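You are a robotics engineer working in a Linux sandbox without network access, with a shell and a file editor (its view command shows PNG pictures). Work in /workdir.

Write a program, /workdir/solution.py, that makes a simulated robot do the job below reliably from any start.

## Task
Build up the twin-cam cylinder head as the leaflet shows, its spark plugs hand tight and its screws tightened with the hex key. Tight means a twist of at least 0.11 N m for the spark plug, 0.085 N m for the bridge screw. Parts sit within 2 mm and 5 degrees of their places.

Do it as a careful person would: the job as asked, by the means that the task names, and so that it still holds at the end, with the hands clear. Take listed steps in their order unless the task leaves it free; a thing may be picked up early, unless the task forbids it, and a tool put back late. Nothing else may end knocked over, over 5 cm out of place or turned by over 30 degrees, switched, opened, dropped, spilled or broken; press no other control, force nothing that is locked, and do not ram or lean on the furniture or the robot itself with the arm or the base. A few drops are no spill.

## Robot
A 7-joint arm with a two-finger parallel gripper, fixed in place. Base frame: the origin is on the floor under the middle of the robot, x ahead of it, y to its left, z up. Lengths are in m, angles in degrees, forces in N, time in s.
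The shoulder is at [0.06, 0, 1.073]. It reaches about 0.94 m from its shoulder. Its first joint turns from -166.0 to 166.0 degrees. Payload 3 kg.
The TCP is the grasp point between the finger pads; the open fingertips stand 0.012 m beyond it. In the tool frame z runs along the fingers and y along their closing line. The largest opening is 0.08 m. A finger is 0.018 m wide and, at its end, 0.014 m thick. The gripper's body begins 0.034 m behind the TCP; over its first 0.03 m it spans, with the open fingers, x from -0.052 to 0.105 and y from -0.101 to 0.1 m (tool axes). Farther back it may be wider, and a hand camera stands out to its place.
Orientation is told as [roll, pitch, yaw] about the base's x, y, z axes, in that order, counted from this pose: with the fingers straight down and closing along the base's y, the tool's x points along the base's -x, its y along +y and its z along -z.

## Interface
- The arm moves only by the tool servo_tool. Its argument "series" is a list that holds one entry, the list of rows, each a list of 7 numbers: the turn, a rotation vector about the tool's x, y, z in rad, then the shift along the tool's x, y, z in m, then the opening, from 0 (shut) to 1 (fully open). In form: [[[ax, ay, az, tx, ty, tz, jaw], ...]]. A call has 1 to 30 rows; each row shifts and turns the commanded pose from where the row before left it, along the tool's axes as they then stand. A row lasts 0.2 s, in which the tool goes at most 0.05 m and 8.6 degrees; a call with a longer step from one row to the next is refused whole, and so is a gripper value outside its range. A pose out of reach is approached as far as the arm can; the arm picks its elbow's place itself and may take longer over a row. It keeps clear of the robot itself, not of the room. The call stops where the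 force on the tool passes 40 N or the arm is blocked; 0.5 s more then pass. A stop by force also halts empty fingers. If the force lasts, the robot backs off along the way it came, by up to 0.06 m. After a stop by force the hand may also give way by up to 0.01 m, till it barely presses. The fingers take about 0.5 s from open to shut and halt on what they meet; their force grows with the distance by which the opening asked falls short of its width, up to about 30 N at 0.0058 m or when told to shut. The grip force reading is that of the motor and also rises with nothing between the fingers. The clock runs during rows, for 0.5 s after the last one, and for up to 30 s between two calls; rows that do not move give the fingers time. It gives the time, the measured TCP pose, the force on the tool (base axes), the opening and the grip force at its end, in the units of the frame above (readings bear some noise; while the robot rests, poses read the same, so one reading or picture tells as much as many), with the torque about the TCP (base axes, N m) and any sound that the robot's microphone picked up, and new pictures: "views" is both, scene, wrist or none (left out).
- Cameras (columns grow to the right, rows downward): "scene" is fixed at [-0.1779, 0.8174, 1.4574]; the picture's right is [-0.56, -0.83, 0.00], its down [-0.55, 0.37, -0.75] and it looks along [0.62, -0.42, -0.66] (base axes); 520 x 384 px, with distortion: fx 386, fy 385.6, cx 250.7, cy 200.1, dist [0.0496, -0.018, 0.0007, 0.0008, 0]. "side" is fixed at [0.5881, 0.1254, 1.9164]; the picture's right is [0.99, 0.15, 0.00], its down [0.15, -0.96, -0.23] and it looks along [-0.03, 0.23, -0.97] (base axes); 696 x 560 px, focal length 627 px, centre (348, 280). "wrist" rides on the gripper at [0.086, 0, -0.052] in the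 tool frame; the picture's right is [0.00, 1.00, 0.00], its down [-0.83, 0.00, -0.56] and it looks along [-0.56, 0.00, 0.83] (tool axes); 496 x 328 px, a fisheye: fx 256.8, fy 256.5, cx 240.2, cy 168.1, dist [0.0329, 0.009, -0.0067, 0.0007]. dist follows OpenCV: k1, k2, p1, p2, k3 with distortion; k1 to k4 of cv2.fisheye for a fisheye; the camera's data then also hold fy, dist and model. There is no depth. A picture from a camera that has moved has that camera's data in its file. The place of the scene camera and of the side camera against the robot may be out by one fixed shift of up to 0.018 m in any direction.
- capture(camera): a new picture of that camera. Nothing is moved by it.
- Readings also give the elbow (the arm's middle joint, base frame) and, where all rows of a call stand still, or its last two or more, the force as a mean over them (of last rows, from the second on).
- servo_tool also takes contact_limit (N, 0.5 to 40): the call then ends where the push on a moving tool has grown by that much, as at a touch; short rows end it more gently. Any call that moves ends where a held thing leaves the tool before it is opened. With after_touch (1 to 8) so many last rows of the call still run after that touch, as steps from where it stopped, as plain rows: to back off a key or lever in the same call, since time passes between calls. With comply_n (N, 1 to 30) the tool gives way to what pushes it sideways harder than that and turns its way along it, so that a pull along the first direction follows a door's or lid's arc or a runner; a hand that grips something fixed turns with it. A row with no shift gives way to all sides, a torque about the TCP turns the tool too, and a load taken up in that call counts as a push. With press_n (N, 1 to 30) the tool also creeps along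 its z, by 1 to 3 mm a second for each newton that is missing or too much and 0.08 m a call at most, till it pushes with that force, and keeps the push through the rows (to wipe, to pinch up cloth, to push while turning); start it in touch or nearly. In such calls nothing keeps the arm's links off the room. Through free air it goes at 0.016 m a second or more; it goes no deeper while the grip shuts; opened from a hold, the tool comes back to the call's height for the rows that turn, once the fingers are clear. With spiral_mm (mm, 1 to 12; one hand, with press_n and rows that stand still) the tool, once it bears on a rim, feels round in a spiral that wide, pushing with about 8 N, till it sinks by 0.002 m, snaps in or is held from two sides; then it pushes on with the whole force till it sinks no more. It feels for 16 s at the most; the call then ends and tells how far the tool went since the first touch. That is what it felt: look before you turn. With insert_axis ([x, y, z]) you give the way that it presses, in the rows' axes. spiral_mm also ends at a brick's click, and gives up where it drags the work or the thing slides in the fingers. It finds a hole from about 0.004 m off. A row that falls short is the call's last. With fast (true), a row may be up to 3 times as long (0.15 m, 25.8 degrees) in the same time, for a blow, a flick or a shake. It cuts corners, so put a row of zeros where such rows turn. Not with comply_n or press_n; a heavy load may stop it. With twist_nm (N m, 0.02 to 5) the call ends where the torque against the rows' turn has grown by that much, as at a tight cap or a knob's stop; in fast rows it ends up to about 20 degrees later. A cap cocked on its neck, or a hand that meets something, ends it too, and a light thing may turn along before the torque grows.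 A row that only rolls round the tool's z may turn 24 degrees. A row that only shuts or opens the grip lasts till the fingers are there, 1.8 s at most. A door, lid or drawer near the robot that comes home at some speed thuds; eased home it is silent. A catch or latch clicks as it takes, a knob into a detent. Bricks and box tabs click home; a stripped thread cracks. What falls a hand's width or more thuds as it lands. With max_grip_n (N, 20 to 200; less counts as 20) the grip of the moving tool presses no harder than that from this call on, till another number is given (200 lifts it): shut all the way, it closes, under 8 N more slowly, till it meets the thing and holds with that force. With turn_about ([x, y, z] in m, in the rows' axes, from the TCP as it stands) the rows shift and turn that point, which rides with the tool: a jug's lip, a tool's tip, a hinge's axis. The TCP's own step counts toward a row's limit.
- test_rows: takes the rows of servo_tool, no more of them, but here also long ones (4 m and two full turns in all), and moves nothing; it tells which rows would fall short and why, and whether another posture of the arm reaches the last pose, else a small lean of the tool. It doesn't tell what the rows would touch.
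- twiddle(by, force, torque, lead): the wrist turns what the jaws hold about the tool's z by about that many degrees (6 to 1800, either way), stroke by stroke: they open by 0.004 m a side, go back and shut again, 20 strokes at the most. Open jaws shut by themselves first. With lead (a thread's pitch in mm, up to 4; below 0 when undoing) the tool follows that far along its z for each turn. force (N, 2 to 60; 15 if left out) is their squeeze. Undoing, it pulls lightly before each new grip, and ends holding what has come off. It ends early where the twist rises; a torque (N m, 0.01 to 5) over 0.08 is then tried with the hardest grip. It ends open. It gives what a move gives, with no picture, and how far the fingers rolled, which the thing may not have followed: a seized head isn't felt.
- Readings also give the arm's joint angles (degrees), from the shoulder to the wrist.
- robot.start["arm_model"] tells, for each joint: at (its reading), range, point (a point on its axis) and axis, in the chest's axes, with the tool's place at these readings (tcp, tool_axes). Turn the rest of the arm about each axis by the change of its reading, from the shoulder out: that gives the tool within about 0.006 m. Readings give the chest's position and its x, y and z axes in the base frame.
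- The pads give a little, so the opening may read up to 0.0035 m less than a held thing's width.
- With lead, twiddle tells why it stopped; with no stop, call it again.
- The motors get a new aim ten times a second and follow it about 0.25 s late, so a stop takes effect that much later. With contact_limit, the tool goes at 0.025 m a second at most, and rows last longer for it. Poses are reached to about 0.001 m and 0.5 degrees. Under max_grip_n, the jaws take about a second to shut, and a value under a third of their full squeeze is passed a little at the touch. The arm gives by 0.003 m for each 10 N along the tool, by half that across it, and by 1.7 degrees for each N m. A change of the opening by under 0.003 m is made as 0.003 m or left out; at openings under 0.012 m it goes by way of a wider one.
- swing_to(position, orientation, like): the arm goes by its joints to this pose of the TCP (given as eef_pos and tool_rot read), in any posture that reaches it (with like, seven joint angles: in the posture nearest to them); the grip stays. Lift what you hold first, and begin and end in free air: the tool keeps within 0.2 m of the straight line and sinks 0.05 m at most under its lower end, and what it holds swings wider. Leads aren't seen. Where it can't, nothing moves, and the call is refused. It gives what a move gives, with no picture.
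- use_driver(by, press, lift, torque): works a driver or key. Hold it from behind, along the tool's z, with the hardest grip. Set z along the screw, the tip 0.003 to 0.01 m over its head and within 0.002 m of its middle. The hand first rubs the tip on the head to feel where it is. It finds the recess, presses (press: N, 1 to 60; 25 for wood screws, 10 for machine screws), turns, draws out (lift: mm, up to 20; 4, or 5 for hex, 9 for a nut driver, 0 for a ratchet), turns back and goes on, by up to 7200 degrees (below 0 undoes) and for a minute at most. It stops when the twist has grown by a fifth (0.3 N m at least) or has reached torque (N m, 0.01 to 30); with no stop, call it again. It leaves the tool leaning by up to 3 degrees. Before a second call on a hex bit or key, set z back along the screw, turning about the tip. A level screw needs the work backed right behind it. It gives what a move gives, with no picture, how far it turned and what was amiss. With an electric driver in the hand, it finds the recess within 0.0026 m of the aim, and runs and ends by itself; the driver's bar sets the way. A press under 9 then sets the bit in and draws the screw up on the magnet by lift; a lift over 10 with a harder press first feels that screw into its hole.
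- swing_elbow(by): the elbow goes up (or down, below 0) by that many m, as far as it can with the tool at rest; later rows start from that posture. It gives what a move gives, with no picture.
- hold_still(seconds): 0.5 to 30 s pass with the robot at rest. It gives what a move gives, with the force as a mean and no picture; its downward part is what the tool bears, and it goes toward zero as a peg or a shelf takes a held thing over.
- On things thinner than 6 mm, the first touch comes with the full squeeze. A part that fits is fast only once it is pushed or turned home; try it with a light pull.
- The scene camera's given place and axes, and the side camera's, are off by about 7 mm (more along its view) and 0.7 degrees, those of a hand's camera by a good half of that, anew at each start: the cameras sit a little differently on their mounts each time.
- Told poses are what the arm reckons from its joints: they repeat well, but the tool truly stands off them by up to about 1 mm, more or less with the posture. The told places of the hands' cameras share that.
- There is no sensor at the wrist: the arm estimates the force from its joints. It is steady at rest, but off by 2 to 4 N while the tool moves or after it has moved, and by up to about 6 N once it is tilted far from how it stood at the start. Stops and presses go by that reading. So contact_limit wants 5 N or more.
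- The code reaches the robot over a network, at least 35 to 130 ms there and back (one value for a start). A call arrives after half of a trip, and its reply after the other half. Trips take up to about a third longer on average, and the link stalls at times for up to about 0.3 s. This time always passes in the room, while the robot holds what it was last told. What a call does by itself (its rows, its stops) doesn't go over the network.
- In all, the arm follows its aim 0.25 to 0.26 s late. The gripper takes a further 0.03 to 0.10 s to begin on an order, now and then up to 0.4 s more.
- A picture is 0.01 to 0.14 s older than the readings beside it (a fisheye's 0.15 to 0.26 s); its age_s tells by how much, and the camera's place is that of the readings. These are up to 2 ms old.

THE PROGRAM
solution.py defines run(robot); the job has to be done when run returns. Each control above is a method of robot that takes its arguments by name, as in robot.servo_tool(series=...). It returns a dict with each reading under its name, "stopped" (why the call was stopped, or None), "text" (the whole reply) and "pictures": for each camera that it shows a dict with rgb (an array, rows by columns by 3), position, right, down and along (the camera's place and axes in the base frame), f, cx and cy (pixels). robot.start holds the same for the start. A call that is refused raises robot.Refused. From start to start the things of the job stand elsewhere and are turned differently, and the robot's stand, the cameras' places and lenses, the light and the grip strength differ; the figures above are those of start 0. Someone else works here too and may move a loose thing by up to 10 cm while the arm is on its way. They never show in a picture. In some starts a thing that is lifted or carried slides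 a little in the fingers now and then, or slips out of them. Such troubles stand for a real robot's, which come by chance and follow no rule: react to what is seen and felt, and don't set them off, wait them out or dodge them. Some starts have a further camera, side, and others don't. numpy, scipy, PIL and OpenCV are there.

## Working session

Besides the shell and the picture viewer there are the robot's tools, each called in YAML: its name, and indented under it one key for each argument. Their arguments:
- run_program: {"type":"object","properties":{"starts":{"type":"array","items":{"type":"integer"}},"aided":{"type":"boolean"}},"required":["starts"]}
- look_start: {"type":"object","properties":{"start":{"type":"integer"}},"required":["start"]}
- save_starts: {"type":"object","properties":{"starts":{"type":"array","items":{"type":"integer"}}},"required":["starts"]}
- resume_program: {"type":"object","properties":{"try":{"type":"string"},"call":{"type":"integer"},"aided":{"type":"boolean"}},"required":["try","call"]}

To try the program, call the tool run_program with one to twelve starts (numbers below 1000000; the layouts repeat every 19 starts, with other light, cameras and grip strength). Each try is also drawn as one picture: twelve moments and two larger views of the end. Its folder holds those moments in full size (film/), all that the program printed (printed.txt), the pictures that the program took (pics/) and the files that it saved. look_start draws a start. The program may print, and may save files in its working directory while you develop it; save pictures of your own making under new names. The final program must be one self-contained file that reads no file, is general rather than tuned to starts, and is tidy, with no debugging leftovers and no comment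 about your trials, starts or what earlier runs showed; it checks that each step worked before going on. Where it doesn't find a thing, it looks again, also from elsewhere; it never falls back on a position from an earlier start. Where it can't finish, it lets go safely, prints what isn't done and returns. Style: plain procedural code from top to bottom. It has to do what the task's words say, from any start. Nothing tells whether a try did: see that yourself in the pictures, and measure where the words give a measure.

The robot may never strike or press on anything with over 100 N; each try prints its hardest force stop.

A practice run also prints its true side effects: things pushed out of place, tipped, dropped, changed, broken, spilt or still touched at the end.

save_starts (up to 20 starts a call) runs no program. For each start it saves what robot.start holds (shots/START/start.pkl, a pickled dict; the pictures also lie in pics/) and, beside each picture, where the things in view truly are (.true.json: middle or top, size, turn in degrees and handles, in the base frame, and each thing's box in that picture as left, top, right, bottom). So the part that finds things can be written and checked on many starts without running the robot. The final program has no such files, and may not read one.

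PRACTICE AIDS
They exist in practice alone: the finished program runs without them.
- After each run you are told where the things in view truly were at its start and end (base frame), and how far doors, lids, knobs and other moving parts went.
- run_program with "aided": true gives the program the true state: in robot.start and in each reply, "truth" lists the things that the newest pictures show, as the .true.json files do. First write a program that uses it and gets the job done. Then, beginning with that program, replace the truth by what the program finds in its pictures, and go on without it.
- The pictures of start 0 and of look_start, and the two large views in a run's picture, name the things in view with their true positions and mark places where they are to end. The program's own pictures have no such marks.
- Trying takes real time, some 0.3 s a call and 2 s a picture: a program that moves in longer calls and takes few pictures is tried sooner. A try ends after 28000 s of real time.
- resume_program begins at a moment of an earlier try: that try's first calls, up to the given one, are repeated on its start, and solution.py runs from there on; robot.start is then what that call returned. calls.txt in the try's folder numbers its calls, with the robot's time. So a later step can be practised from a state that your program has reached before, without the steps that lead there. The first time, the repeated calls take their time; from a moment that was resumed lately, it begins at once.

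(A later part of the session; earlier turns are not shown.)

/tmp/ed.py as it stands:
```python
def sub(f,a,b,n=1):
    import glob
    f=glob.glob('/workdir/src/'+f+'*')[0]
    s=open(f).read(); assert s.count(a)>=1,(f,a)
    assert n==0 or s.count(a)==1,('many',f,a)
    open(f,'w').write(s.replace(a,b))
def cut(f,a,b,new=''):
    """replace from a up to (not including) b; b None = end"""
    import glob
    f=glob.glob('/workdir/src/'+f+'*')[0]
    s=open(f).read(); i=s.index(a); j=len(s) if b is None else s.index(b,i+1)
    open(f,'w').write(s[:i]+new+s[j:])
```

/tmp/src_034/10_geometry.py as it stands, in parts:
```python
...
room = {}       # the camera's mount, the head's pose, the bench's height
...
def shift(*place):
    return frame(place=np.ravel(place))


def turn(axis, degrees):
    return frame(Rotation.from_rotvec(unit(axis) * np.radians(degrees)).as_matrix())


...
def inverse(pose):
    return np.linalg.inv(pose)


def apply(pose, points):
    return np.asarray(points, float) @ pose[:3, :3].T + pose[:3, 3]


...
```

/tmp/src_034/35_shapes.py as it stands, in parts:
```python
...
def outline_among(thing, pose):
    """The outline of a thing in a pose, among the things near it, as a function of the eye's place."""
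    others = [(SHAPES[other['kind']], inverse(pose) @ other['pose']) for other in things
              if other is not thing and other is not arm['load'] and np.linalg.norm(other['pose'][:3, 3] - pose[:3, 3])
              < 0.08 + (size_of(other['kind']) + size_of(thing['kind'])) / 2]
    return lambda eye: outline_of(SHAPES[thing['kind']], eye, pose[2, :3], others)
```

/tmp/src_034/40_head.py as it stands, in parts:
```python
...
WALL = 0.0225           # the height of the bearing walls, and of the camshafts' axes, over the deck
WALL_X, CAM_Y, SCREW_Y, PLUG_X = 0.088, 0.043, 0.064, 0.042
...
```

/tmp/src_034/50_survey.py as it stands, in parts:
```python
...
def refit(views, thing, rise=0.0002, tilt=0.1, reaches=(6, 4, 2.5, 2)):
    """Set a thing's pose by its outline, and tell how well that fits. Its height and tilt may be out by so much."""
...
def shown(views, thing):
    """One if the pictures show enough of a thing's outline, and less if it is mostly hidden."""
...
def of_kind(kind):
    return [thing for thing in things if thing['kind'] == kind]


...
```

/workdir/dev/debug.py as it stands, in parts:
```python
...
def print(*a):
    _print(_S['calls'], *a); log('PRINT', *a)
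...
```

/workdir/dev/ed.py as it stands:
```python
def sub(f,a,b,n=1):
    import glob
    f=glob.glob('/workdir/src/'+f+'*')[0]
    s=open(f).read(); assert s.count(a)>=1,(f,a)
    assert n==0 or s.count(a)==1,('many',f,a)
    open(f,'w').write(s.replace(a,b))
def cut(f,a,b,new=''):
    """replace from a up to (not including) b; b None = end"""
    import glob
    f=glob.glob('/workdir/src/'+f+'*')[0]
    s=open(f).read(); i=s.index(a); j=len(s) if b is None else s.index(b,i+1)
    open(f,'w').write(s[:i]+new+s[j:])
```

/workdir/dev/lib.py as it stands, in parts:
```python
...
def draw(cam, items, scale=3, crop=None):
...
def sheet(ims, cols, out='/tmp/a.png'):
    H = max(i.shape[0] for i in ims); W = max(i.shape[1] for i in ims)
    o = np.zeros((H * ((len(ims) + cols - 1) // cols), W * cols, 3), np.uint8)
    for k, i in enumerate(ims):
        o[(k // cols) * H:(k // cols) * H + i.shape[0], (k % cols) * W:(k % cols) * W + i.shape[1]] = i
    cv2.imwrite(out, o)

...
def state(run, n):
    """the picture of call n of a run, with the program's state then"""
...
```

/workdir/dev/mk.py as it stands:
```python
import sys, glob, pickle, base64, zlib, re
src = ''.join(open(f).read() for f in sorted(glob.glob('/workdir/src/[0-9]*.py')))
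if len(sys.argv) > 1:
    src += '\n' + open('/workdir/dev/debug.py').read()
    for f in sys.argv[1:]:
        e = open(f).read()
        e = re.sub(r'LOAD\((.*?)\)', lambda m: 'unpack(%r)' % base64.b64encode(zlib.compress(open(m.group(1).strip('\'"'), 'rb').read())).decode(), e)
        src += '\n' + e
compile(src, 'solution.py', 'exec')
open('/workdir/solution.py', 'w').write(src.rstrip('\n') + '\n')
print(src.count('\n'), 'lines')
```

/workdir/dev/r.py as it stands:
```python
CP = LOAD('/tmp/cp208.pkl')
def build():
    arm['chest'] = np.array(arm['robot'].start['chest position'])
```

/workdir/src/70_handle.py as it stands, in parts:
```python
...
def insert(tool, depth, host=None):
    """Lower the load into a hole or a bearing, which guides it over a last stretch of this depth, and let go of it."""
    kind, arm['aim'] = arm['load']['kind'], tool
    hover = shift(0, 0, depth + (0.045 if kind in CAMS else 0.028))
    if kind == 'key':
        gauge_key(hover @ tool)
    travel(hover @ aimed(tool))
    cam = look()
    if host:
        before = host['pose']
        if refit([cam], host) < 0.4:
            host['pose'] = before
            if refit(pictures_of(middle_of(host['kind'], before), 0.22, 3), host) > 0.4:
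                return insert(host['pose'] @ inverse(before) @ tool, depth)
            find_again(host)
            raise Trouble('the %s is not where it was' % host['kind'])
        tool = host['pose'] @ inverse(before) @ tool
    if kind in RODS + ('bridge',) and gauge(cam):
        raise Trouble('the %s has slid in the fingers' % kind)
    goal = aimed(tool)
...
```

View /workdir/runs/037_start208/film.png

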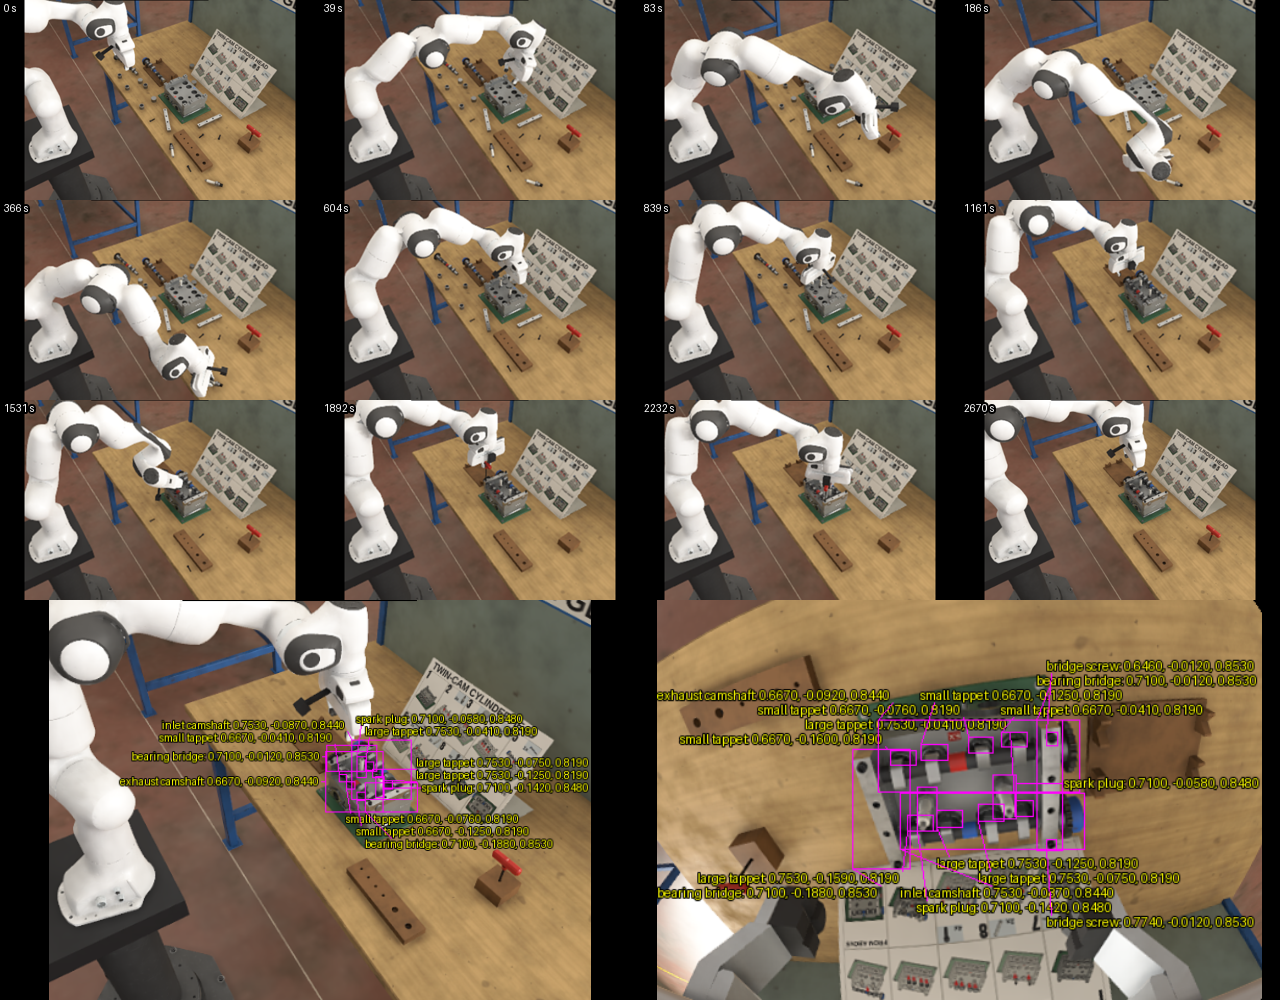

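```bash
cd /workdir/dev; export OMP_NUM_THREADS=1 OPENBLAS_NUM_THREADS=1; cat ../src/30_edges.py; sed -n 110,185p ../src/35_shapes.py; sed -n 60,120p lib.py; cat ../runs/037_start208/calls.txt | tail -3; ls ../runs/037_start208/pics | head -8
```

```text
# ---------------------------------------------------------------- fitting outlines to pictures
# A mark is a row of nine numbers: a point of an outline, the outline's direction there, and the
# change of colour that is to be expected from its left side to its right side.

LIGHTER = np.full(3, 3 ** -0.5)
WARMER = unit([1, 0.2, -1.2])


def line_marks(a, b, change, n):
    a, b = np.array(a, float), np.array(b, float)
    points = a + ((np.arange(n) + 0.5) / n)[:, None] * (b - a)
    return np.hstack([points, np.tile(unit(b - a), (n, 1)), np.tile(change, (n, 1))])


def ring_marks(centre, r, change, n):
    """Marks round a level circle; the change is from inside to outside."""
    a = np.linspace(0, 2 * np.pi, n, endpoint=False)
    out = np.stack([np.cos(a), np.sin(a), 0 * a], 1)
    return np.hstack([centre + r * out, np.cross(Z, out), np.tile(change, (n, 1))])


def rectangle_marks(centre, half_x, half_y, change, step):
    """Marks round a level rectangle; the change is from inside to outside."""
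    corners = centre + np.array([[-1, -1, 0], [1, -1, 0], [1, 1, 0], [-1, 1, 0]]) * [half_x, half_y, 0]
    return np.vstack([line_marks(a, b, change, max(3, int(np.linalg.norm(b - a) / step)))
                      for a, b in zip(corners, np.roll(corners, -1, 0))])


def find_edges(cam, marks, pose, reach):
    """Look across each mark for its edge. Gives the pixels, their normals, which marks show, and which were found."""
    at = project(cam, apply(pose, marks[:, :3]))
    along = unit(project(cam, apply(pose, marks[:, :3] + 1e-4 * marks[:, 3:6])) - at)
    across = np.stack([-along[:, 1], along[:, 0]], 1)
    steps = np.arange(-reach - 2, reach + 2.01, 0.25)
    profile = sample(cam['rgb'], at[:, None] + steps[None, :, None] * across[:, None])
    slope = 4 * gaussian_filter1d((profile * marks[:, None, 6:]).sum(2), 2.5, axis=1, order=1)[:, 7:-7]
    steps, every = steps[7:-7], np.arange(len(at))
    peaks = (slope[:, 1:-1] >= slope[:, :-2]) & (slope[:, 1:-1] >= slope[:, 2:])
    best = (slope[:, 1:-1] * peaks * np.exp(-0.5 * (steps[1:-1] / reach) ** 2)).argmax(1) + 1
    before, top, after = slope[every, best - 1], slope[every, best], slope[every, best + 1]
    offset = steps[best] + 0.125 * np.clip((before - after) / np.minimum(before - 2 * top + after, -1e-6), -2, 2)
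    shows = sample(cam['clear'], at[None])[0] > 0.99
    return at + offset[:, None] * across, across, shows, shows & peaks[every, best - 1] & (top > 4)


def fit_pose(cams, outline, pose, slack, reaches=(6, 4, 2.5, 2), axes=None):
    """Move a pose so that the outline lies on edges in the pictures.

    outline(eye) gives the marks as seen from a point in the thing's own frame. slack tells how far the
    pose may be out: three shifts (m) and three turns (degrees) along the axes, about their origin.
    Gives the pose, and the share of the marks in view that lie on an edge.
    """
    axes = shift(pose[:3, 3]) if axes is None else axes
    scale = np.concatenate([slack[:3], np.radians(slack[3:])])
    local, x, share = inverse(axes) @ pose, np.zeros(6), 0.0
    for reach in reaches:
        seen, shown = [], 0
        for cam in cams:
            marks = outline(apply(inverse(pose), cam['pose'][:3, 3]))
            pixels, across, shows, found = find_edges(cam, marks, pose, reach)
            seen.append((cam, marks[found, :3], pixels[found], across[found]))
            shown += shows.sum()

        def misses(x):
            moved = axes @ nudge(x * scale) @ local
            return np.concatenate([((project(c, apply(moved, p)) - q) * n).sum(1) for c, p, q, n in seen])

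        if len(misses(x)) < 8:
            return pose, 0.0
        for _ in range(5):
            miss = misses(x)
            slope = np.stack([(misses(x + 1e-3 * e) - miss) / 1e-3 for e in np.eye(6)], 1)
            weighted = slope.T / (1 + (miss / (0.25 * reach)) ** 2)
            x = x - np.linalg.solve(weighted @ slope + np.eye(6), weighted @ miss + x)
        pose = axes @ nudge(x * scale) @ local
        share = (np.abs(misses(x)) < 0.9).sum() / max(shown, 1)
    return pose, share


def edge_strength(cam, marks, poses):
    """For each pose and mark, how plainly the picture shows that edge there, from 0 to 1."""
    at, ahead = (project(cam, points @ poses[:, :3, :3].transpose(0, 2, 1) + poses[:, None, :3, 3])
                 for points in (marks[:, :3], marks[:, :3] + 1e-4 * marks[:, 3:6]))
    across = 1.5 * unit(ahead - at)[..., ::-1] * [-1, 1]
    soft = cv2.GaussianBlur(cam['rgb'], (0, 0), 1)
    change = ((sample(soft, at + across) - sample(soft, at - across)) * marks[:, 6:]).sum(2)
    return np.clip(change / 35, 0, 1) * sample(cam['clear'], at)


def best_shift(cam, marks, pose, reach):
    """The shift in pixels that brings the marks onto the strongest edges."""
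    at = project(cam, apply(pose, marks[:, :3]))
    along = unit(project(cam, apply(pose, marks[:, :3] + 1e-4 * marks[:, 3:6])) - at)
    across = 2 * np.stack([-along[:, 1], along[:, 0]], 1)
    soft = cv2.GaussianBlur(cam['rgb'], (0, 0), 1.2)
    shifts = grid(reach, reach, 1)[..., :2].reshape(-1, 1, 2)
    change = ((sample(soft, at + across + shifts) - sample(soft, at - across + shifts)) * marks[:, 6:]).sum(2)
    return shifts[(np.clip(change, -50, 50) * sample(cam['clear'], at + shifts)).sum(1).argmax(), 0]
def corners_of(kind):
    return np.vstack([part['corners'] for part in SHAPES[kind]])


def size_of(kind):
    return np.ptp(corners_of(kind), axis=0).max()


def middle_of(kind, pose):
    return apply(pose, (corners_of(kind).min(0) + corners_of(kind).max(0)) / 2)


def cast(shape, origins, ways, up=None):
    """For each ray, how far it goes till it meets the shape (infinity if it does not), and the colour there.

    Polished steel mirrors the bench, but not on faces that are turned up.
    """
    far = np.full(np.broadcast(origins, ways).shape[:-1], np.inf)
    colour = np.full(far.shape, WOOD)
    for part in shape:
        normals, offsets = part['planes'][:, :3], part['planes'][:, 3]
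        facing = ways @ normals.T + 1e-12
        meets = -(origins @ normals.T + offsets) / facing
        entries = np.where(facing < 0, meets, -np.inf)
        entry = entries.max(-1)
        nearer = (entry < np.where(facing > 0, meets, np.inf).min(-1)) & (entry < far) & (entry > 0)
        far[nearer], colour[nearer] = entry[nearer], part['colour']
        if part['colour'] == MIRROR and up is not None:
            colour[nearer & ((normals @ up)[entries.argmax(-1)] > 0.13)] = STEEL
    return far, colour


def outline_of(shape, eye, up=Z, others=()):
    """Marks along the edges at which the colour changes, as seen from a point in the shape's frame.

    Others are further shapes, with their poses in that frame, which may hide it or stand behind it.
    """
    edges = np.vstack([part['edges'] for part in shape])
    sight = edges[:, :3] - eye
    first, second = (edges[:, 6:9] * sight).sum(1), (edges[:, 9:] * sight).sum(1)
    sharp = (edges[:, 6:9] * edges[:, 9:]).sum(1) < 0.8
    keep = (first * second < 0) | (sharp & (first < 0))
    edges, sight = edges[keep], sight[keep]
    side = 0.0004 * unit(np.cross(sight, edges[:, 3:6]))
    ways = unit(np.stack([sight, sight - side, sight + side]))
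    far, colour = cast(shape, eye, ways, up)
    own = np.isfinite(far[1:]).any(0)
    for other, pose in others:
        depth, tint = cast(other, apply(inverse(pose), eye), ways @ pose[:3, :3], up @ pose[:3, :3])
        far, colour = np.minimum(far, depth), np.where(depth < far, tint, colour)
    faint = (colour[1] == colour[2]) | np.isin(colour[1:], (WOOD, MIRROR)).all(0)
    keep = (far[0] > np.linalg.norm(sight, axis=1) - 0.0005) & own & ~faint
    return np.hstack([edges[:, :6], unit(COLOURS[colour[2]] - COLOURS[colour[1]])])[keep]


def surface_of(kind):
    return np.vstack([part['edges'][::2, :3] for part in SHAPES[kind]] + [corners_of(kind)])


def covered(cam, kind, pose, margin, colours=()):
    """Where a picture shows a thing, with a margin in pixels. Its parts in these colours are left out."""
    cover = np.zeros(cam['rgb'].shape[:2], np.uint8)
    for part in SHAPES[kind]:
        points = apply(pose, np.vstack([part['corners'], part['edges'][:, :3]]))
        points = points[angle(points - cam['pose'][:3, 3], cam['pose'][:3, 2]) < 80]
        if len(points) and part['colour'] not in colours:
            cv2.fillConvexPoly(cover, cv2.convexHull(project(cam, points).round().astype(np.int32)), 1)
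    return cv2.dilate(cover, np.ones((2 * margin + 1,) * 2, np.uint8)) > 0


def outline_among(thing, pose):
    """The outline of a thing in a pose, among the things near it, as a function of the eye's place."""
    others = [(SHAPES[other['kind']], inverse(pose) @ other['pose']) for other in things
              if other is not thing and other is not arm['load'] and np.linalg.norm(other['pose'][:3, 3] - pose[:3, 3])
              < 0.08 + (size_of(other['kind']) + size_of(thing['kind'])) / 2]
    return lambda eye: outline_of(SHAPES[thing['kind']], eye, pose[2, :3], others)
                j = dist.argmin(1); v = m2[j, :3] - m[:, :3]; v -= m[:, 3:6] * (v * m[:, 3:6]).sum(1, keepdims=True)
                v[np.linalg.norm(v, axis=1) > 0.0007] = 0
                D.append(v / 0.3)
            seen.append((cam, m[f, :3], px[f], ac[f], np.array(D)[:, f] if len(dims) else np.zeros((0, f.sum(), 3))))
        fr = np.array(axes_free, float)
        def res(x):
            P = pose @ nudge(x[:6] * fr)
            return np.concatenate([((project(c, apply(P, p + np.einsum('k,kni->ni', x[6:] * 1000, D))) - q) * a).sum(1) for c, p, q, a, D in seen] + [x * 30])
        r = least_squares(res, np.zeros(6 + len(dims)), loss='soft_l1', f_scale=0.5, x_scale=0.001)
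        pose = pose @ nudge(r.x[:6] * fr); dims += r.x[6:] * 1000
    return pose, dims, np.median(np.abs(r.fun))

def state(run, n):
    """the picture of call n of a run, with the program's state then"""
    d = glob.glob('/workdir/runs/%s*' % run)[0] if run[-1] != '/' else '/workdir/runs/' + run[:-1]
    cam, (a, r, t), truth = pickle.load(open(d + '/c%04d.pkl' % n, 'rb'))
    arm.update(a); arm.setdefault('blocked',[]); room.clear(); room.update(r); things[:] = t
    f = sorted(glob.glob(d + '/pics/*_wrist.png'), key=lambda s: int(s.split('/')[-1].split('_')[0]))
    cs = sorted(glob.glob(d + '/c[0-9]*.pkl')); f = [f[cs.index(d + '/c%04d.pkl' % n) - len(cs)]]
    cam['rgb'] = cv2.imread(f[0])[:, :, ::-1].astype(np.float32); cam['truth'] = truth
    return mount_camera(cam)
768 2665.0 s servo_tool
769 2666.0 s servo_tool
770 2669.7 s servo_tool
777_wrist.json
777_wrist.png
779_wrist.json
779_wrist.png
785_wrist.json
785_wrist.png
788_wrist.json
788_wrist.png
```

```bash
cd /workdir/dev; export OMP_NUM_THREADS=1 OPENBLAS_NUM_THREADS=1; cat > t101.py <<'EOF'
from lib import *
import re, os
for d in sorted(glob.glob('/workdir/runs/03[1-7]_*')):
    if not os.path.exists(d+'/log.txt'): continue
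    out=[]
    for l in open(d+'/log.txt'):
        m=re.match(r'\s*(\d+)\s+\d+\s+refit -> ([\d.]+) (stand|block|rack)<.*\[cam(\d+)\] ',l)
        if m:
            try: cam=state(os.path.basename(d)+'/',int(m.group(4)))
            except Exception as e: continue
            h=of_kind(m.group(3))[0]
            out.append('%s@%s %.2f shown %.2f'%(m.group(3),m.group(4),float(m.group(2)),shown([cam],h)))
    print(os.path.basename(d),' | '.join(out))
EOF
python3 t101.py
```

```text
031_start44 rack@348 1.00 shown 0.74 | block@542 0.66 shown 1.00 | stand@731 0.94 shown 1.00
031_start45 stand@676 0.89 shown 1.00
031_start53 block@520 0.87 shown 0.94 | block@586 0.93 shown 1.00 | stand@610 0.97 shown 1.00
031_start54 
031_start55 stand@641 0.87 shown 1.00 | stand@688 0.91 shown 1.00
031_start56 block@633 0.00 shown 0.00 | block@643 0.86 shown 0.50 | block@710 0.74 shown 1.00 | stand@733 1.00 shown 0.81
031_start59 block@586 0.84 shown 0.96 | stand@751 0.92 shown 1.00
031_start61 rack@527 0.92 shown 1.00
031_start66 rack@333 0.71 shown 0.74 | rack@354 0.62 shown 0.64 | rack@376 0.66 shown 0.61 | rack@398 0.58 shown 0.65 | block@677 0.93 shown 0.60 | block@749 0.97 shown 1.00 | stand@776 0.97 shown 1.00
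031_start68 block@678 0.77 shown 1.00 | stand@715 0.93 shown 1.00
031_start76 block@501 0.95 shown 1.00 | block@629 0.95 shown 1.00 | block@730 0.96 shown 1.00 | stand@754 0.95 shown 1.00
031_start84 rack@340 0.76 shown 0.99 | rack@362 0.74 shown 1.00 | rack@383 0.78 shown 1.00 | rack@405 0.83 shown 1.00 | stand@761 0.85 shown 1.00 | stand@796 0.95 shown 1.00 | stand@856 0.91 shown 1.00 | stand@933 0.97 shown 1.00 | block@977 0.32 shown 1.00 | stand@989 0.82 shown 1.00 | stand@1107 0.85 shown 1.00
032_start100 rack@341 0.62 shown 0.72 | stand@671 0.56 shown 1.00
032_start101 rack@366 0.97 shown 0.91 | block@575 0.97 shown 1.00 | stand@634 0.93 shown 1.00 | stand@692 0.95 shown 1.00 | stand@800 0.99 shown 1.00
032_start103 rack@340 0.79 shown 0.90 | rack@363 0.86 shown 0.98 | rack@385 0.81 shown 0.95 | rack@407 0.78 shown 0.92 | stand@647 1.00 shown 1.00 | stand@765 1.00 shown 1.00
032_start104 rack@339 0.68 shown 0.77 | rack@360 0.75 shown 0.74 | rack@379 0.80 shown 0.86 | rack@399 0.78 shown 0.67 | block@642 0.94 shown 0.69 | block@707 0.93 shown 1.00 | stand@731 0.93 shown 1.00
032_start108 stand@564 0.92 shown 1.00
032_start111 block@568 0.95 shown 0.69 | block@642 0.96 shown 1.00 | stand@664 1.00 shown 1.00
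032_start112 stand@572 0.86 shown 1.00
032_start95 block@500 0.85 shown 1.00 | block@601 0.83 shown 1.00 | block@727 0.87 shown 1.00 | block@775 0.89 shown 1.00 | block@821 0.92 shown 1.00 | block@877 0.99 shown 1.00 | stand@905 0.89 shown 1.00
032_start96 block@565 0.92 shown 1.00 | block@655 0.84 shown 1.00 | block@691 0.94 shown 1.00 | stand@715 0.99 shown 1.00
032_start97 block@540 0.84 shown 0.99 | block@718 0.84 shown 1.00 | stand@824 0.82 shown 1.00
032_start98 rack@350 0.62 shown 0.75 | stand@619 1.00 shown 1.00 | stand@661 0.88 shown 1.00
032_start99 
033_start98 block@725 0.86 shown 1.00 | stand@783 0.82 shown 1.00
035_start209 
036_start209 block@638 0.82 shown 0.98
037_start208 block@721 0.86 shown 1.00 | stand@742 1.00 shown 0.44
```

```bash
cd /workdir; cat > /tmp/e.py <<'EOF'
import sys; sys.path.insert(0,'/workdir/dev')
from ed import *
sub('70', "        if refit([cam], host) < 0.4:\n", "        if shown([cam], host) < 0.55 or refit([cam], host) < 0.4:\n")
EOF
python3 /tmp/e.py; python3 dev/mk.py dev/r.py
```

```text
2485 lines
```

resume_program:
  try: "034_start208"
  call: 717

```text
start 208: the program ran to its end; ended at 2972 s after 174 calls; force stops 0; side effects: none; picture: runs/038_start208/film.png
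truly, at the start (base frame, m): large tappet middle [0.921, 0.118, 0.752], turned 145.0 degrees; large tappet middle [0.576, -0.002, 0.752], turned 156.0 degrees; large tappet middle [0.584, 0.168, 0.752], turned 69.0 degrees; large tappet middle [0.842, -0.01, 0.752], turned -91.0 degrees; small tappet middle [0.492, 0.157, 0.752], turned 54.0 degrees; small tappet middle [0.589, 0.114, 0.752], turned 85.0 degrees; small tappet middle [0.492, -0.016, 0.752], turned -83.0 degrees; small tappet middle [0.499, 0.271, 0.752], turned -91.0 degrees; inlet camshaft middle [0.69, 0.188, 0.776], turned -90.0 degrees; exhaust camshaft middle [0.58, 0.339, 0.758], turned -80.0 degrees; bearing bridge middle [0.744, -0.281, 0.749], turned 88.0 degrees; bearing bridge middle [0.56, -0.162, 0.749], turned 156.0 degrees; spark plug middle [0.481, -0.331, 0.75], turned -25.0 degrees; spark plug middle [0.545, -0.557, 0.75], turned -141.0 degrees; bridge screw middle [0.725, -0.382, 0.744], turned -34.0 degrees; bridge screw middle [0.497, -0.448, 0.744], turned -167.0 degrees
truly, at the end (base frame, m): large tappet middle [0.753, -0.125, 0.819], turned -70.0 degrees; large tappet middle [0.753, -0.075, 0.819], turned -55.0 degrees; large tappet middle [0.753, -0.041, 0.819], turned 39.0 degrees; large tappet middle [0.753, -0.159, 0.819], turned 178.0 degrees; small tappet middle [0.667, -0.041, 0.819], turned 65.0 degrees; small tappet middle [0.667, -0.16, 0.819], turned -134.0 degrees; small tappet middle [0.667, -0.076, 0.819], turned 67.0 degrees; small tappet middle [0.667, -0.125, 0.819], turned -32.0 degrees; inlet camshaft middle [0.753, -0.087, 0.844], turned -90.0 degrees; exhaust camshaft middle [0.667, -0.092, 0.844], turned -90.0 degrees; bearing bridge middle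 [0.71, -0.012, 0.853], turned 89.0 degrees; bearing bridge middle [0.71, -0.188, 0.853], turned 89.0 degrees; spark plug middle [0.71, -0.058, 0.848], turned 122.0 degrees; spark plug middle [0.71, -0.142, 0.848], turned 170.0 degrees; bridge screw middle [0.646, -0.012, 0.853], turned -177.0 degrees; bridge screw middle [0.774, -0.012, 0.853], turned -155.0 degrees
773 Trying again: the key has slipped out of the fingers
891 end t=2972 cpu=72
```

```bash
cd /workdir; python3 dev/mk.py; W=200 dev/lg 038_start208 0 9999 'forget\|look_round\|recover\|inlet\|exhaust' | head -120
```

```text
2375 lines
 717 0 return_key
 717 0 put_aside ..
 717 0 stow <181.6 -144.5 32.1|0 0 -1>
 717 0 insert <181.6 -144.5 32.1|0 0 -1> 0.011 block<276.6 -144.3 -81.9|0 0 1>
 719 2521 gauge -> 0.000665 cam719 held-nominal [ 1.1 0.2 -4. ]
 721 2524 refit -> 0.8627 block<276.1 -145.2 -81.9|0 0 1> [cam721] 
 726 2531 lower -> 0.00102 <181.2 -145.7 29.1|0.02 -0.01 -1> off [-0.7 -0.8 1. ]
 734 2551 refit -> 0.7744 key<173.1 -137.3 27.8|-0.08 0.08 0.99> [cam730 cam732 cam734] 
 734 2551 refit -> 0.7744 key<173.1 -137.3 27.7|-0.08 0.08 0.99> [cam730 cam732 cam734] 
 734 2551 refit -> 0.802 key<173.1 -137.3 27.8|-0.08 0.08 0.99> [cam730 cam732 cam734] 
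 734 2551 best_pick -> {cost=13.58 thing=key<173.1 -137.3 27.8|-0.08 0.08 0.99> number=26 tool=<177.1 -130.1 29.3|-0.37 -0.75 -0.55> way=} 
 734 2551 best_pick -> {cost=11.78 thing=key<173.1 -137.3 27.8|-0.08 0.08 0.99> number=0 tool=<172.8 -137.1 30.7|0.08 -0.08 -0.99> way=} 
 734 2551 approach key<173.1 -137.3 27.8|-0.08 0.08 0.99> <172.8 -137.1 30.7|0.08 -0.08 -0.99> 0.0235 
 736 2556 refit -> 0.6239 key<173.3 -138.1 27.9|-0.08 0.07 0.99> [cam736] 
 739 2562 lower -> -5.843e-06 <173.6 -138.1 30.8|0.08 -0.07 -0.99> off [-0.3 -0.5 -0. ]
 740 2563 grasp -> None grip(use 0 w 16) n0 open 16.9
 741 2564 stow <181.2 -145.7 32.2|0 0 -1>
 741 2564 insert <181.2 -145.7 32.2|0 0 -1> 0.011 block<276.1 -145.2 -81.9|0 0 1>
 743 2568 gauge -> 0.0007712 cam743 held-nominal [ 0.3 0.1 -1.6]
 745 2571 refit -> 0.8438 block<276.0 -145.0 -81.8|0 0 1> [cam745] 
 747 2575 lower -> 0.0005432 <180.6 -145.8 31.2|0 0 -1> off [-0.4 0.2 0.5]
 755 2594 refit -> 0.8017 key<181.6 -145.7 28.5|0 0 1> [cam751 cam753 cam755] 
 755 2594 refit -> 0.8004 key<181.6 -145.7 28.5|0 0 1> [cam751 cam753 cam755] 
 755 2594 best_pick -> {cost=6.657 thing=key<181.6 -145.7 28.5|0 0 1> number=24 tool=<182.2 -148.0 30.3|-0.21 0.77 -0.60> way=} 
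 755 2594 approach key<181.6 -145.7 28.5|0 0 1> <182.2 -148.0 30.3|-0.21 0.77 -0.60> 0.08 
 757 2599 refit -> 0.6647 key<182.0 -149.1 28.3|0 0 1> [cam757] 
 757 2599 approach -> False 
 757 2599 best_pick -> {cost=6.661 thing=key<182.0 -149.1 28.3|0 0 1> number=24 tool=<182.6 -151.5 30.1|-0.21 0.77 -0.60> way=} 
 757 2599 approach key<182.0 -149.1 28.3|0 0 1> <182.6 -151.5 30.1|-0.21 0.77 -0.60> 0.08 
 759 2601 refit -> 0.7288 key<182.0 -149.0 28.4|0 0 1> [cam759] 
 762 2606 lower -> -0.001176 <182.1 -150.6 29.0|-0.21 0.77 -0.60> off [ 0.7 0.4 -1.2]
 763 2608 grasp -> None grip(use 1 w 74) n24 open 74.0
 764 2609 stow <385.6 100.6 32.0|-0.08 0.79 -0.60>
 764 2609 insert <385.6 100.6 32.0|-0.08 0.79 -0.60> 0.03 stand<385.3 103.1 -81.8|0 0 1>
 766 2614 gauge -> 0.001157 cam766 held-nominal [-3.3 0.1 2.5]
 773 2633 * servo_tool <339.2 8.4 39.9|0.17 0.24 -0.96> stopped in row 8: the held thing left the tool; the commanded pose is now the measured one
 773 2633 PRINT Trying again: the key has slipped out of the fingers
 774 2634 find_again key<339.2 12.9 -49.3|-0.29 0.64 0.71>
 780 2652 refit -> 0.8997 key<349.0 11.1 -73.1|-0.08 1 0> [cam776 cam780 cam778] 
 780 2652 refit -> 0.6702 key<348.9 11.1 -73.4|-0.07 1 0.05> [cam776 cam780 cam778] 
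 780 2652 FOUND key<349.0 11.1 -73.1|-0.08 1 0> 
 780 2652 return_key
 780 2652 best_pick -> {cost=inf} 
 780 2652 best_pick -> {cost=26.21 thing=key<349.0 11.1 -73.1|-0.08 1 0> number=58 tool=<350.9 -11.5 -66.6|0 -0.05 -1> way=} 
 780 2652 approach key<349.0 11.1 -73.1|-0.08 1 0> <350.9 -11.5 -66.6|0 -0.05 -1> 0.021 
 782 2660 refit -> 0.8409 key<348.5 10.9 -73.1|-0.08 1 0> [cam782] 
 785 2666 lower -> -0.0005257 <350.0 -11.8 -67.1|0 -0.06 -1> off [-0.1 0.4 -0.5]
 786 2667 grasp -> None grip(use 1 w 14) n58 open 12.8
 789 2678 lower -> 3.36e-05 <-324.4 -113.4 -68.0|0 0 -1> off [ 0.1 -0.6 0. ]
 791 2681 find_again key<-344.4 -124.9 -72.6|-0.86 -0.50 0.06>
 797 2699 refit -> 0.9393 key<-347.0 -125.5 -73.5|-0.86 -0.50 0> [cam795 cam793 cam797] 
 797 2699 refit -> 0.7183 key<-347.0 -125.5 -73.4|-0.86 -0.50 0.05> [cam795 cam793 cam797] 
 797 2699 FOUND key<-347.0 -125.5 -73.5|-0.86 -0.50 0> 
 797 2699 best_pick -> {cost=15.41 thing=key<-347.0 -125.5 -73.5|-0.86 -0.50 0> number=27 tool=<-348.8 -126.6 -65.7|0.61 0.36 -0.71> way=} 
 797 2699 approach key<-347.0 -125.5 -73.5|-0.86 -0.50 0> <-348.8 -126.6 -65.7|0.61 0.36 -0.71> 0.08 
 799 2704 refit -> 0.9261 key<-347.2 -126.7 -73.4|-0.86 -0.50 0> [cam799] 
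 802 2709 lower -> 0.0006946 <-349.2 -127.2 -64.9|0.61 0.36 -0.71> off [0.6 0.1 0.7]
 803 2710 grasp -> None grip(use 1 w 74) n27 open 74.0
 804 2712 stow <386.1 95.2 32.3|-0.07 0.70 -0.71>
 804 2712 insert <386.1 95.2 32.3|-0.07 0.70 -0.71> 0.03 stand<385.3 103.1 -81.8|0 0 1>
 807 2721 gauge -> 0.0003835 cam807 held-nominal [-0.4 0.1 -0. ]
 809 2723 refit -> 1 stand<385.1 101.6 -81.9|0 0 1> [cam809] 
 814 2731 lower -> 0.0003034 <385.8 93.8 32.2|-0.06 0.70 -0.71> off [0.3 0.1 0.3]
 822 2752 refit -> 0.81 key<385.4 102.5 30.9|-0.01 0 1> [cam818 cam820 cam822] 
 822 2752 refit -> 0.8124 key<385.4 102.5 30.9|-0.01 0 1> [cam818 cam820 cam822] 
 828 2770 second_look -> True 
 830 2787 gauge_roll -> -0.5941 
 837 2809 second_look -> True 
 839 2821 gauge_roll -> -15.41 
 843 2829 lower -> 0.000774 <-4.5 -42.0 26.2|0 -0.17 -0.99> off [0.5 0.5 0.8]
 844 2830 grasp -> None grip(use 0 w 18) n498 open 16.9
 854 2858 second_look -> True 
 856 2870 gauge_roll -> 19.68 
 860 2878 lower -> -0.0006813 <-3.5 -43.4 24.7|0 0.24 -0.97> off [ 0.3 -0.5 -0.7]
 861 2880 grasp -> None grip(use 0 w 18) n614 open 17.3
 871 2907 second_look -> True 
 873 2919 gauge_roll -> 3.253 
 877 2927 lower -> 7.264e-05 <-4.0 -43.7 25.5|0 0.16 -0.99> off [-0.2 -0. 0.1]
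 878 2929 grasp -> None grip(use 0 w 18) n498 open 17.3
 888 2955 second_look -> True 
 890 2968 gauge_roll -> 0.5761 
 890 2968 wind_up
 891 2972 PRINT end t=2972 cpu=72
```

```bash
cd /workdir/dev; export OMP_NUM_THREADS=1 OPENBLAS_NUM_THREADS=1; grep -h "gauge_roll" ../runs/03[1-3]_*/log.txt | awk '{print $5}' | sort -n | tr '\n' ' '; echo; grep "exhaust" ../runs/038_start208/log.txt | cut -c1-120; cat > t102.py <<'EOF'
from lib import *
cams=[state('038_start208/',n) for n in (832,834,837,839)]
th=of_kind('exhaust cam')[0]; seat=room['head']@shift(0,-CAM_Y,WALL)
ims=[]
for roll,col in ((2.6,(0,255,0)),(-15.4,(0,0,255))):
  for cam in cams:
    pose=seat@turn(X,roll); m=outline_among(th,pose)(apply(inverse(pose),cam['pose'][:3,3]))
    m=m[(abs(m[:,0])<0.07)&(np.hypot(m[:,1],m[:,2])>0.0115)]
    ims.append(draw(cam,[(apply(pose,m[:,:3]),col)],3,(520,480)))
sheet([ims[i] for i in (0,1,2,4,5,6)],3)
EOF
python3 t102.py
```

```text
-18.88 -6.903 -6.668 -4.365 -4.317 -4.238 -4.172 -3.984 -3.787 -3.684 -3.606 -3.516 -3.132 -2.99 -2.199 -1.788 -1.76 -1.645 -1.602 -1.489 -1.485 -1.419 -1.354 -1.339 -1.314 -1.179 -1.177 -1.162 -1.157 -1.151 -1.147 -1.053 -1.029 -1.022 -0.9794 -0.914 -0.8455 -0.8414 -0.8301 -0.8287 -0.8177 -0.7987 -0.7664 -0.6524 -0.65 -0.6362 -0.5939 -0.5774 -0.5751 -0.4833 -0.478 -0.4624 -0.3844 -0.3833 -0.3775 -0.3748 -0.3099 -0.3014 -0.2542 -0.2081 -0.1916 -0.1868 -0.1458 -0.09855 -0.03704 -0.01989 -0.001594 0.02486 0.06611 0.2139 0.2538 0.3483 0.3723 0.3962 0.4625 0.4779 0.5534 0.5656 0.6194 0.6674 0.847 0.9515 0.995 1.16 1.214 1.409 1.452 1.459 1.487 1.568 1.569 1.626 1.705 1.743 1.904 1.915 1.979 2.075 2.128 2.129 2.166 2.297 2.553 3.56 3.668 4.456 4.883 5.477 7.137 20.56 
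 837  2809    refit -> 0.6642 exhaust cam<0.4 -42.5 22.8|0.00 0.05 1.00> [cam832 cam834 cam837] 
 837  2809    refit -> 0.6774 exhaust cam<0.3 -42.5 22.8|0.00 0.29 0.96> [cam832 cam834 cam837] 
 837  2809    refit -> 0.6288 exhaust cam<0.4 -42.5 22.9|0.00 -0.06 1.00> [cam832 cam834 cam837] 
 837  2809    refit -> 0.6807 exhaust cam<0.3 -42.5 22.8|0.00 0.29 0.96> [cam832 cam834 cam837] 
 837  2809    refit -> 0.5749 exhaust cam<0.4 -42.5 23.0|-0.00 0.12 0.99> [cam832 cam834 cam837] 
 837  2809    refit -> 0.6802 exhaust cam<0.3 -42.5 22.8|0.00 0.29 0.96> [cam832 cam834 cam837] 
 839  2821  roll_back exhaust cam<-0.0 -43.0 22.5|-0.00 0.27 0.96> <-0.0 -43.0 22.5|0.00 0.00 1.00>
 839  2821    best_pick -> {cost=4.56 thing=exhaust cam<-0.0 -43.0 22.5|-0.00 0.27 0.96> number=498 tool=<-4.0 -42.5 25.
 839  2821    approach exhaust cam<-0.0 -43.0 22.5|-0.00 0.27 0.96> <-4.0 -42.5 25.5|0.00 -0.16 -0.99> 0.0246
 854  2858    refit -> 0.6814 exhaust cam<0.3 -42.7 23.0|-0.00 -0.21 0.98> [cam849 cam851 cam854] 
 854  2858    refit -> 0.7351 exhaust cam<0.3 -42.6 23.0|0.00 -0.39 0.92> [cam849 cam851 cam854] 
 854  2858    refit -> 0.6391 exhaust cam<0.3 -42.7 23.0|-0.00 -0.23 0.97> [cam849 cam851 cam854] 
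 854  2858    refit -> 0.7382 exhaust cam<0.3 -42.6 23.0|0.00 -0.39 0.92> [cam849 cam851 cam854] 
 854  2858    refit -> 0.6089 exhaust cam<0.3 -42.6 23.0|0.00 -0.25 0.97> [cam849 cam851 cam854] 
 854  2858    refit -> 0.7403 exhaust cam<0.3 -42.6 23.0|0.00 -0.39 0.92> [cam849 cam851 cam854] 
 856  2870  roll_back exhaust cam<-0.0 -43.0 22.5|0.00 -0.34 0.94> <-0.0 -43.0 22.5|0.00 0.00 1.00>
 856  2870    best_pick -> {cost=4.046 thing=exhaust cam<-0.0 -43.0 22.5|0.00 -0.34 0.94> number=614 tool=<-4.0 -43.7 25
 856  2870    approach exhaust cam<-0.0 -43.0 22.5|0.00 -0.34 0.94> <-4.0 -43.7 25.4|-0.00 0.24 -0.97> 0.0246
 871  2907    refit -> 0.6849 exhaust cam<0.2 -42.6 23.0|-0.00 0.01 1.00> [cam866 cam868 cam871] 
 871  2907    refit -> 0.7083 exhaust cam<0.2 -42.6 23.1|0.00 -0.06 1.00> [cam866 cam868 cam871] 
 871  2907    refit -> 0.6424 exhaust cam<0.2 -42.6 23.1|0.00 -0.06 1.00> [cam866 cam868 cam871] 
 871  2907    refit -> 0.7038 exhaust cam<0.2 -42.6 23.1|0.00 -0.07 1.00> [cam866 cam868 cam871] 
 871  2907    refit -> 0.6029 exhaust cam<0.2 -42.6 23.1|-0.00 0.09 1.00> [cam866 cam868 cam871] 
 871  2907    refit -> 0.7063 exhaust cam<0.2 -42.6 23.1|0.00 -0.07 1.00> [cam866 cam868 cam871] 
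 873  2919  roll_back exhaust cam<-0.0 -43.0 22.5|0.00 -0.06 1.00> <-0.0 -43.0 22.5|0.00 0.00 1.00>
 873  2919    best_pick -> {cost=3.161 thing=exhaust cam<-0.0 -43.0 22.5|0.00 -0.06 1.00> number=498 tool=<-4.0 -43.5 25
 873  2919    approach exhaust cam<-0.0 -43.0 22.5|0.00 -0.06 1.00> <-4.0 -43.5 25.5|0.00 0.16 -0.99> 0.0246
 888  2955    refit -> 0.6994 exhaust cam<-0.0 -42.8 22.7|0.00 0.03 1.00> [cam883 cam885 cam888] 
 888  2955    refit -> 0.7237 exhaust cam<-0.1 -42.8 22.8|0.00 -0.02 1.00> [cam883 cam885 cam888] 
 888  2955    refit -> 0.6802 exhaust cam<-0.0 -42.8 22.8|0.00 0.02 1.00> [cam883 cam885 cam888] 
 888  2955    refit -> 0.7229 exhaust cam<-0.1 -42.8 22.8|0.00 0.01 1.00> [cam883 cam885 cam888] 
 888  2955    refit -> 0.6398 exhaust cam<-0.0 -42.8 22.8|0.00 0.04 1.00> [cam883 cam885 cam888] 
 888  2955    refit -> 0.7238 exhaust cam<-0.1 -42.8 22.8|0.00 0.01 1.00> [cam883 cam885 cam888] 
```

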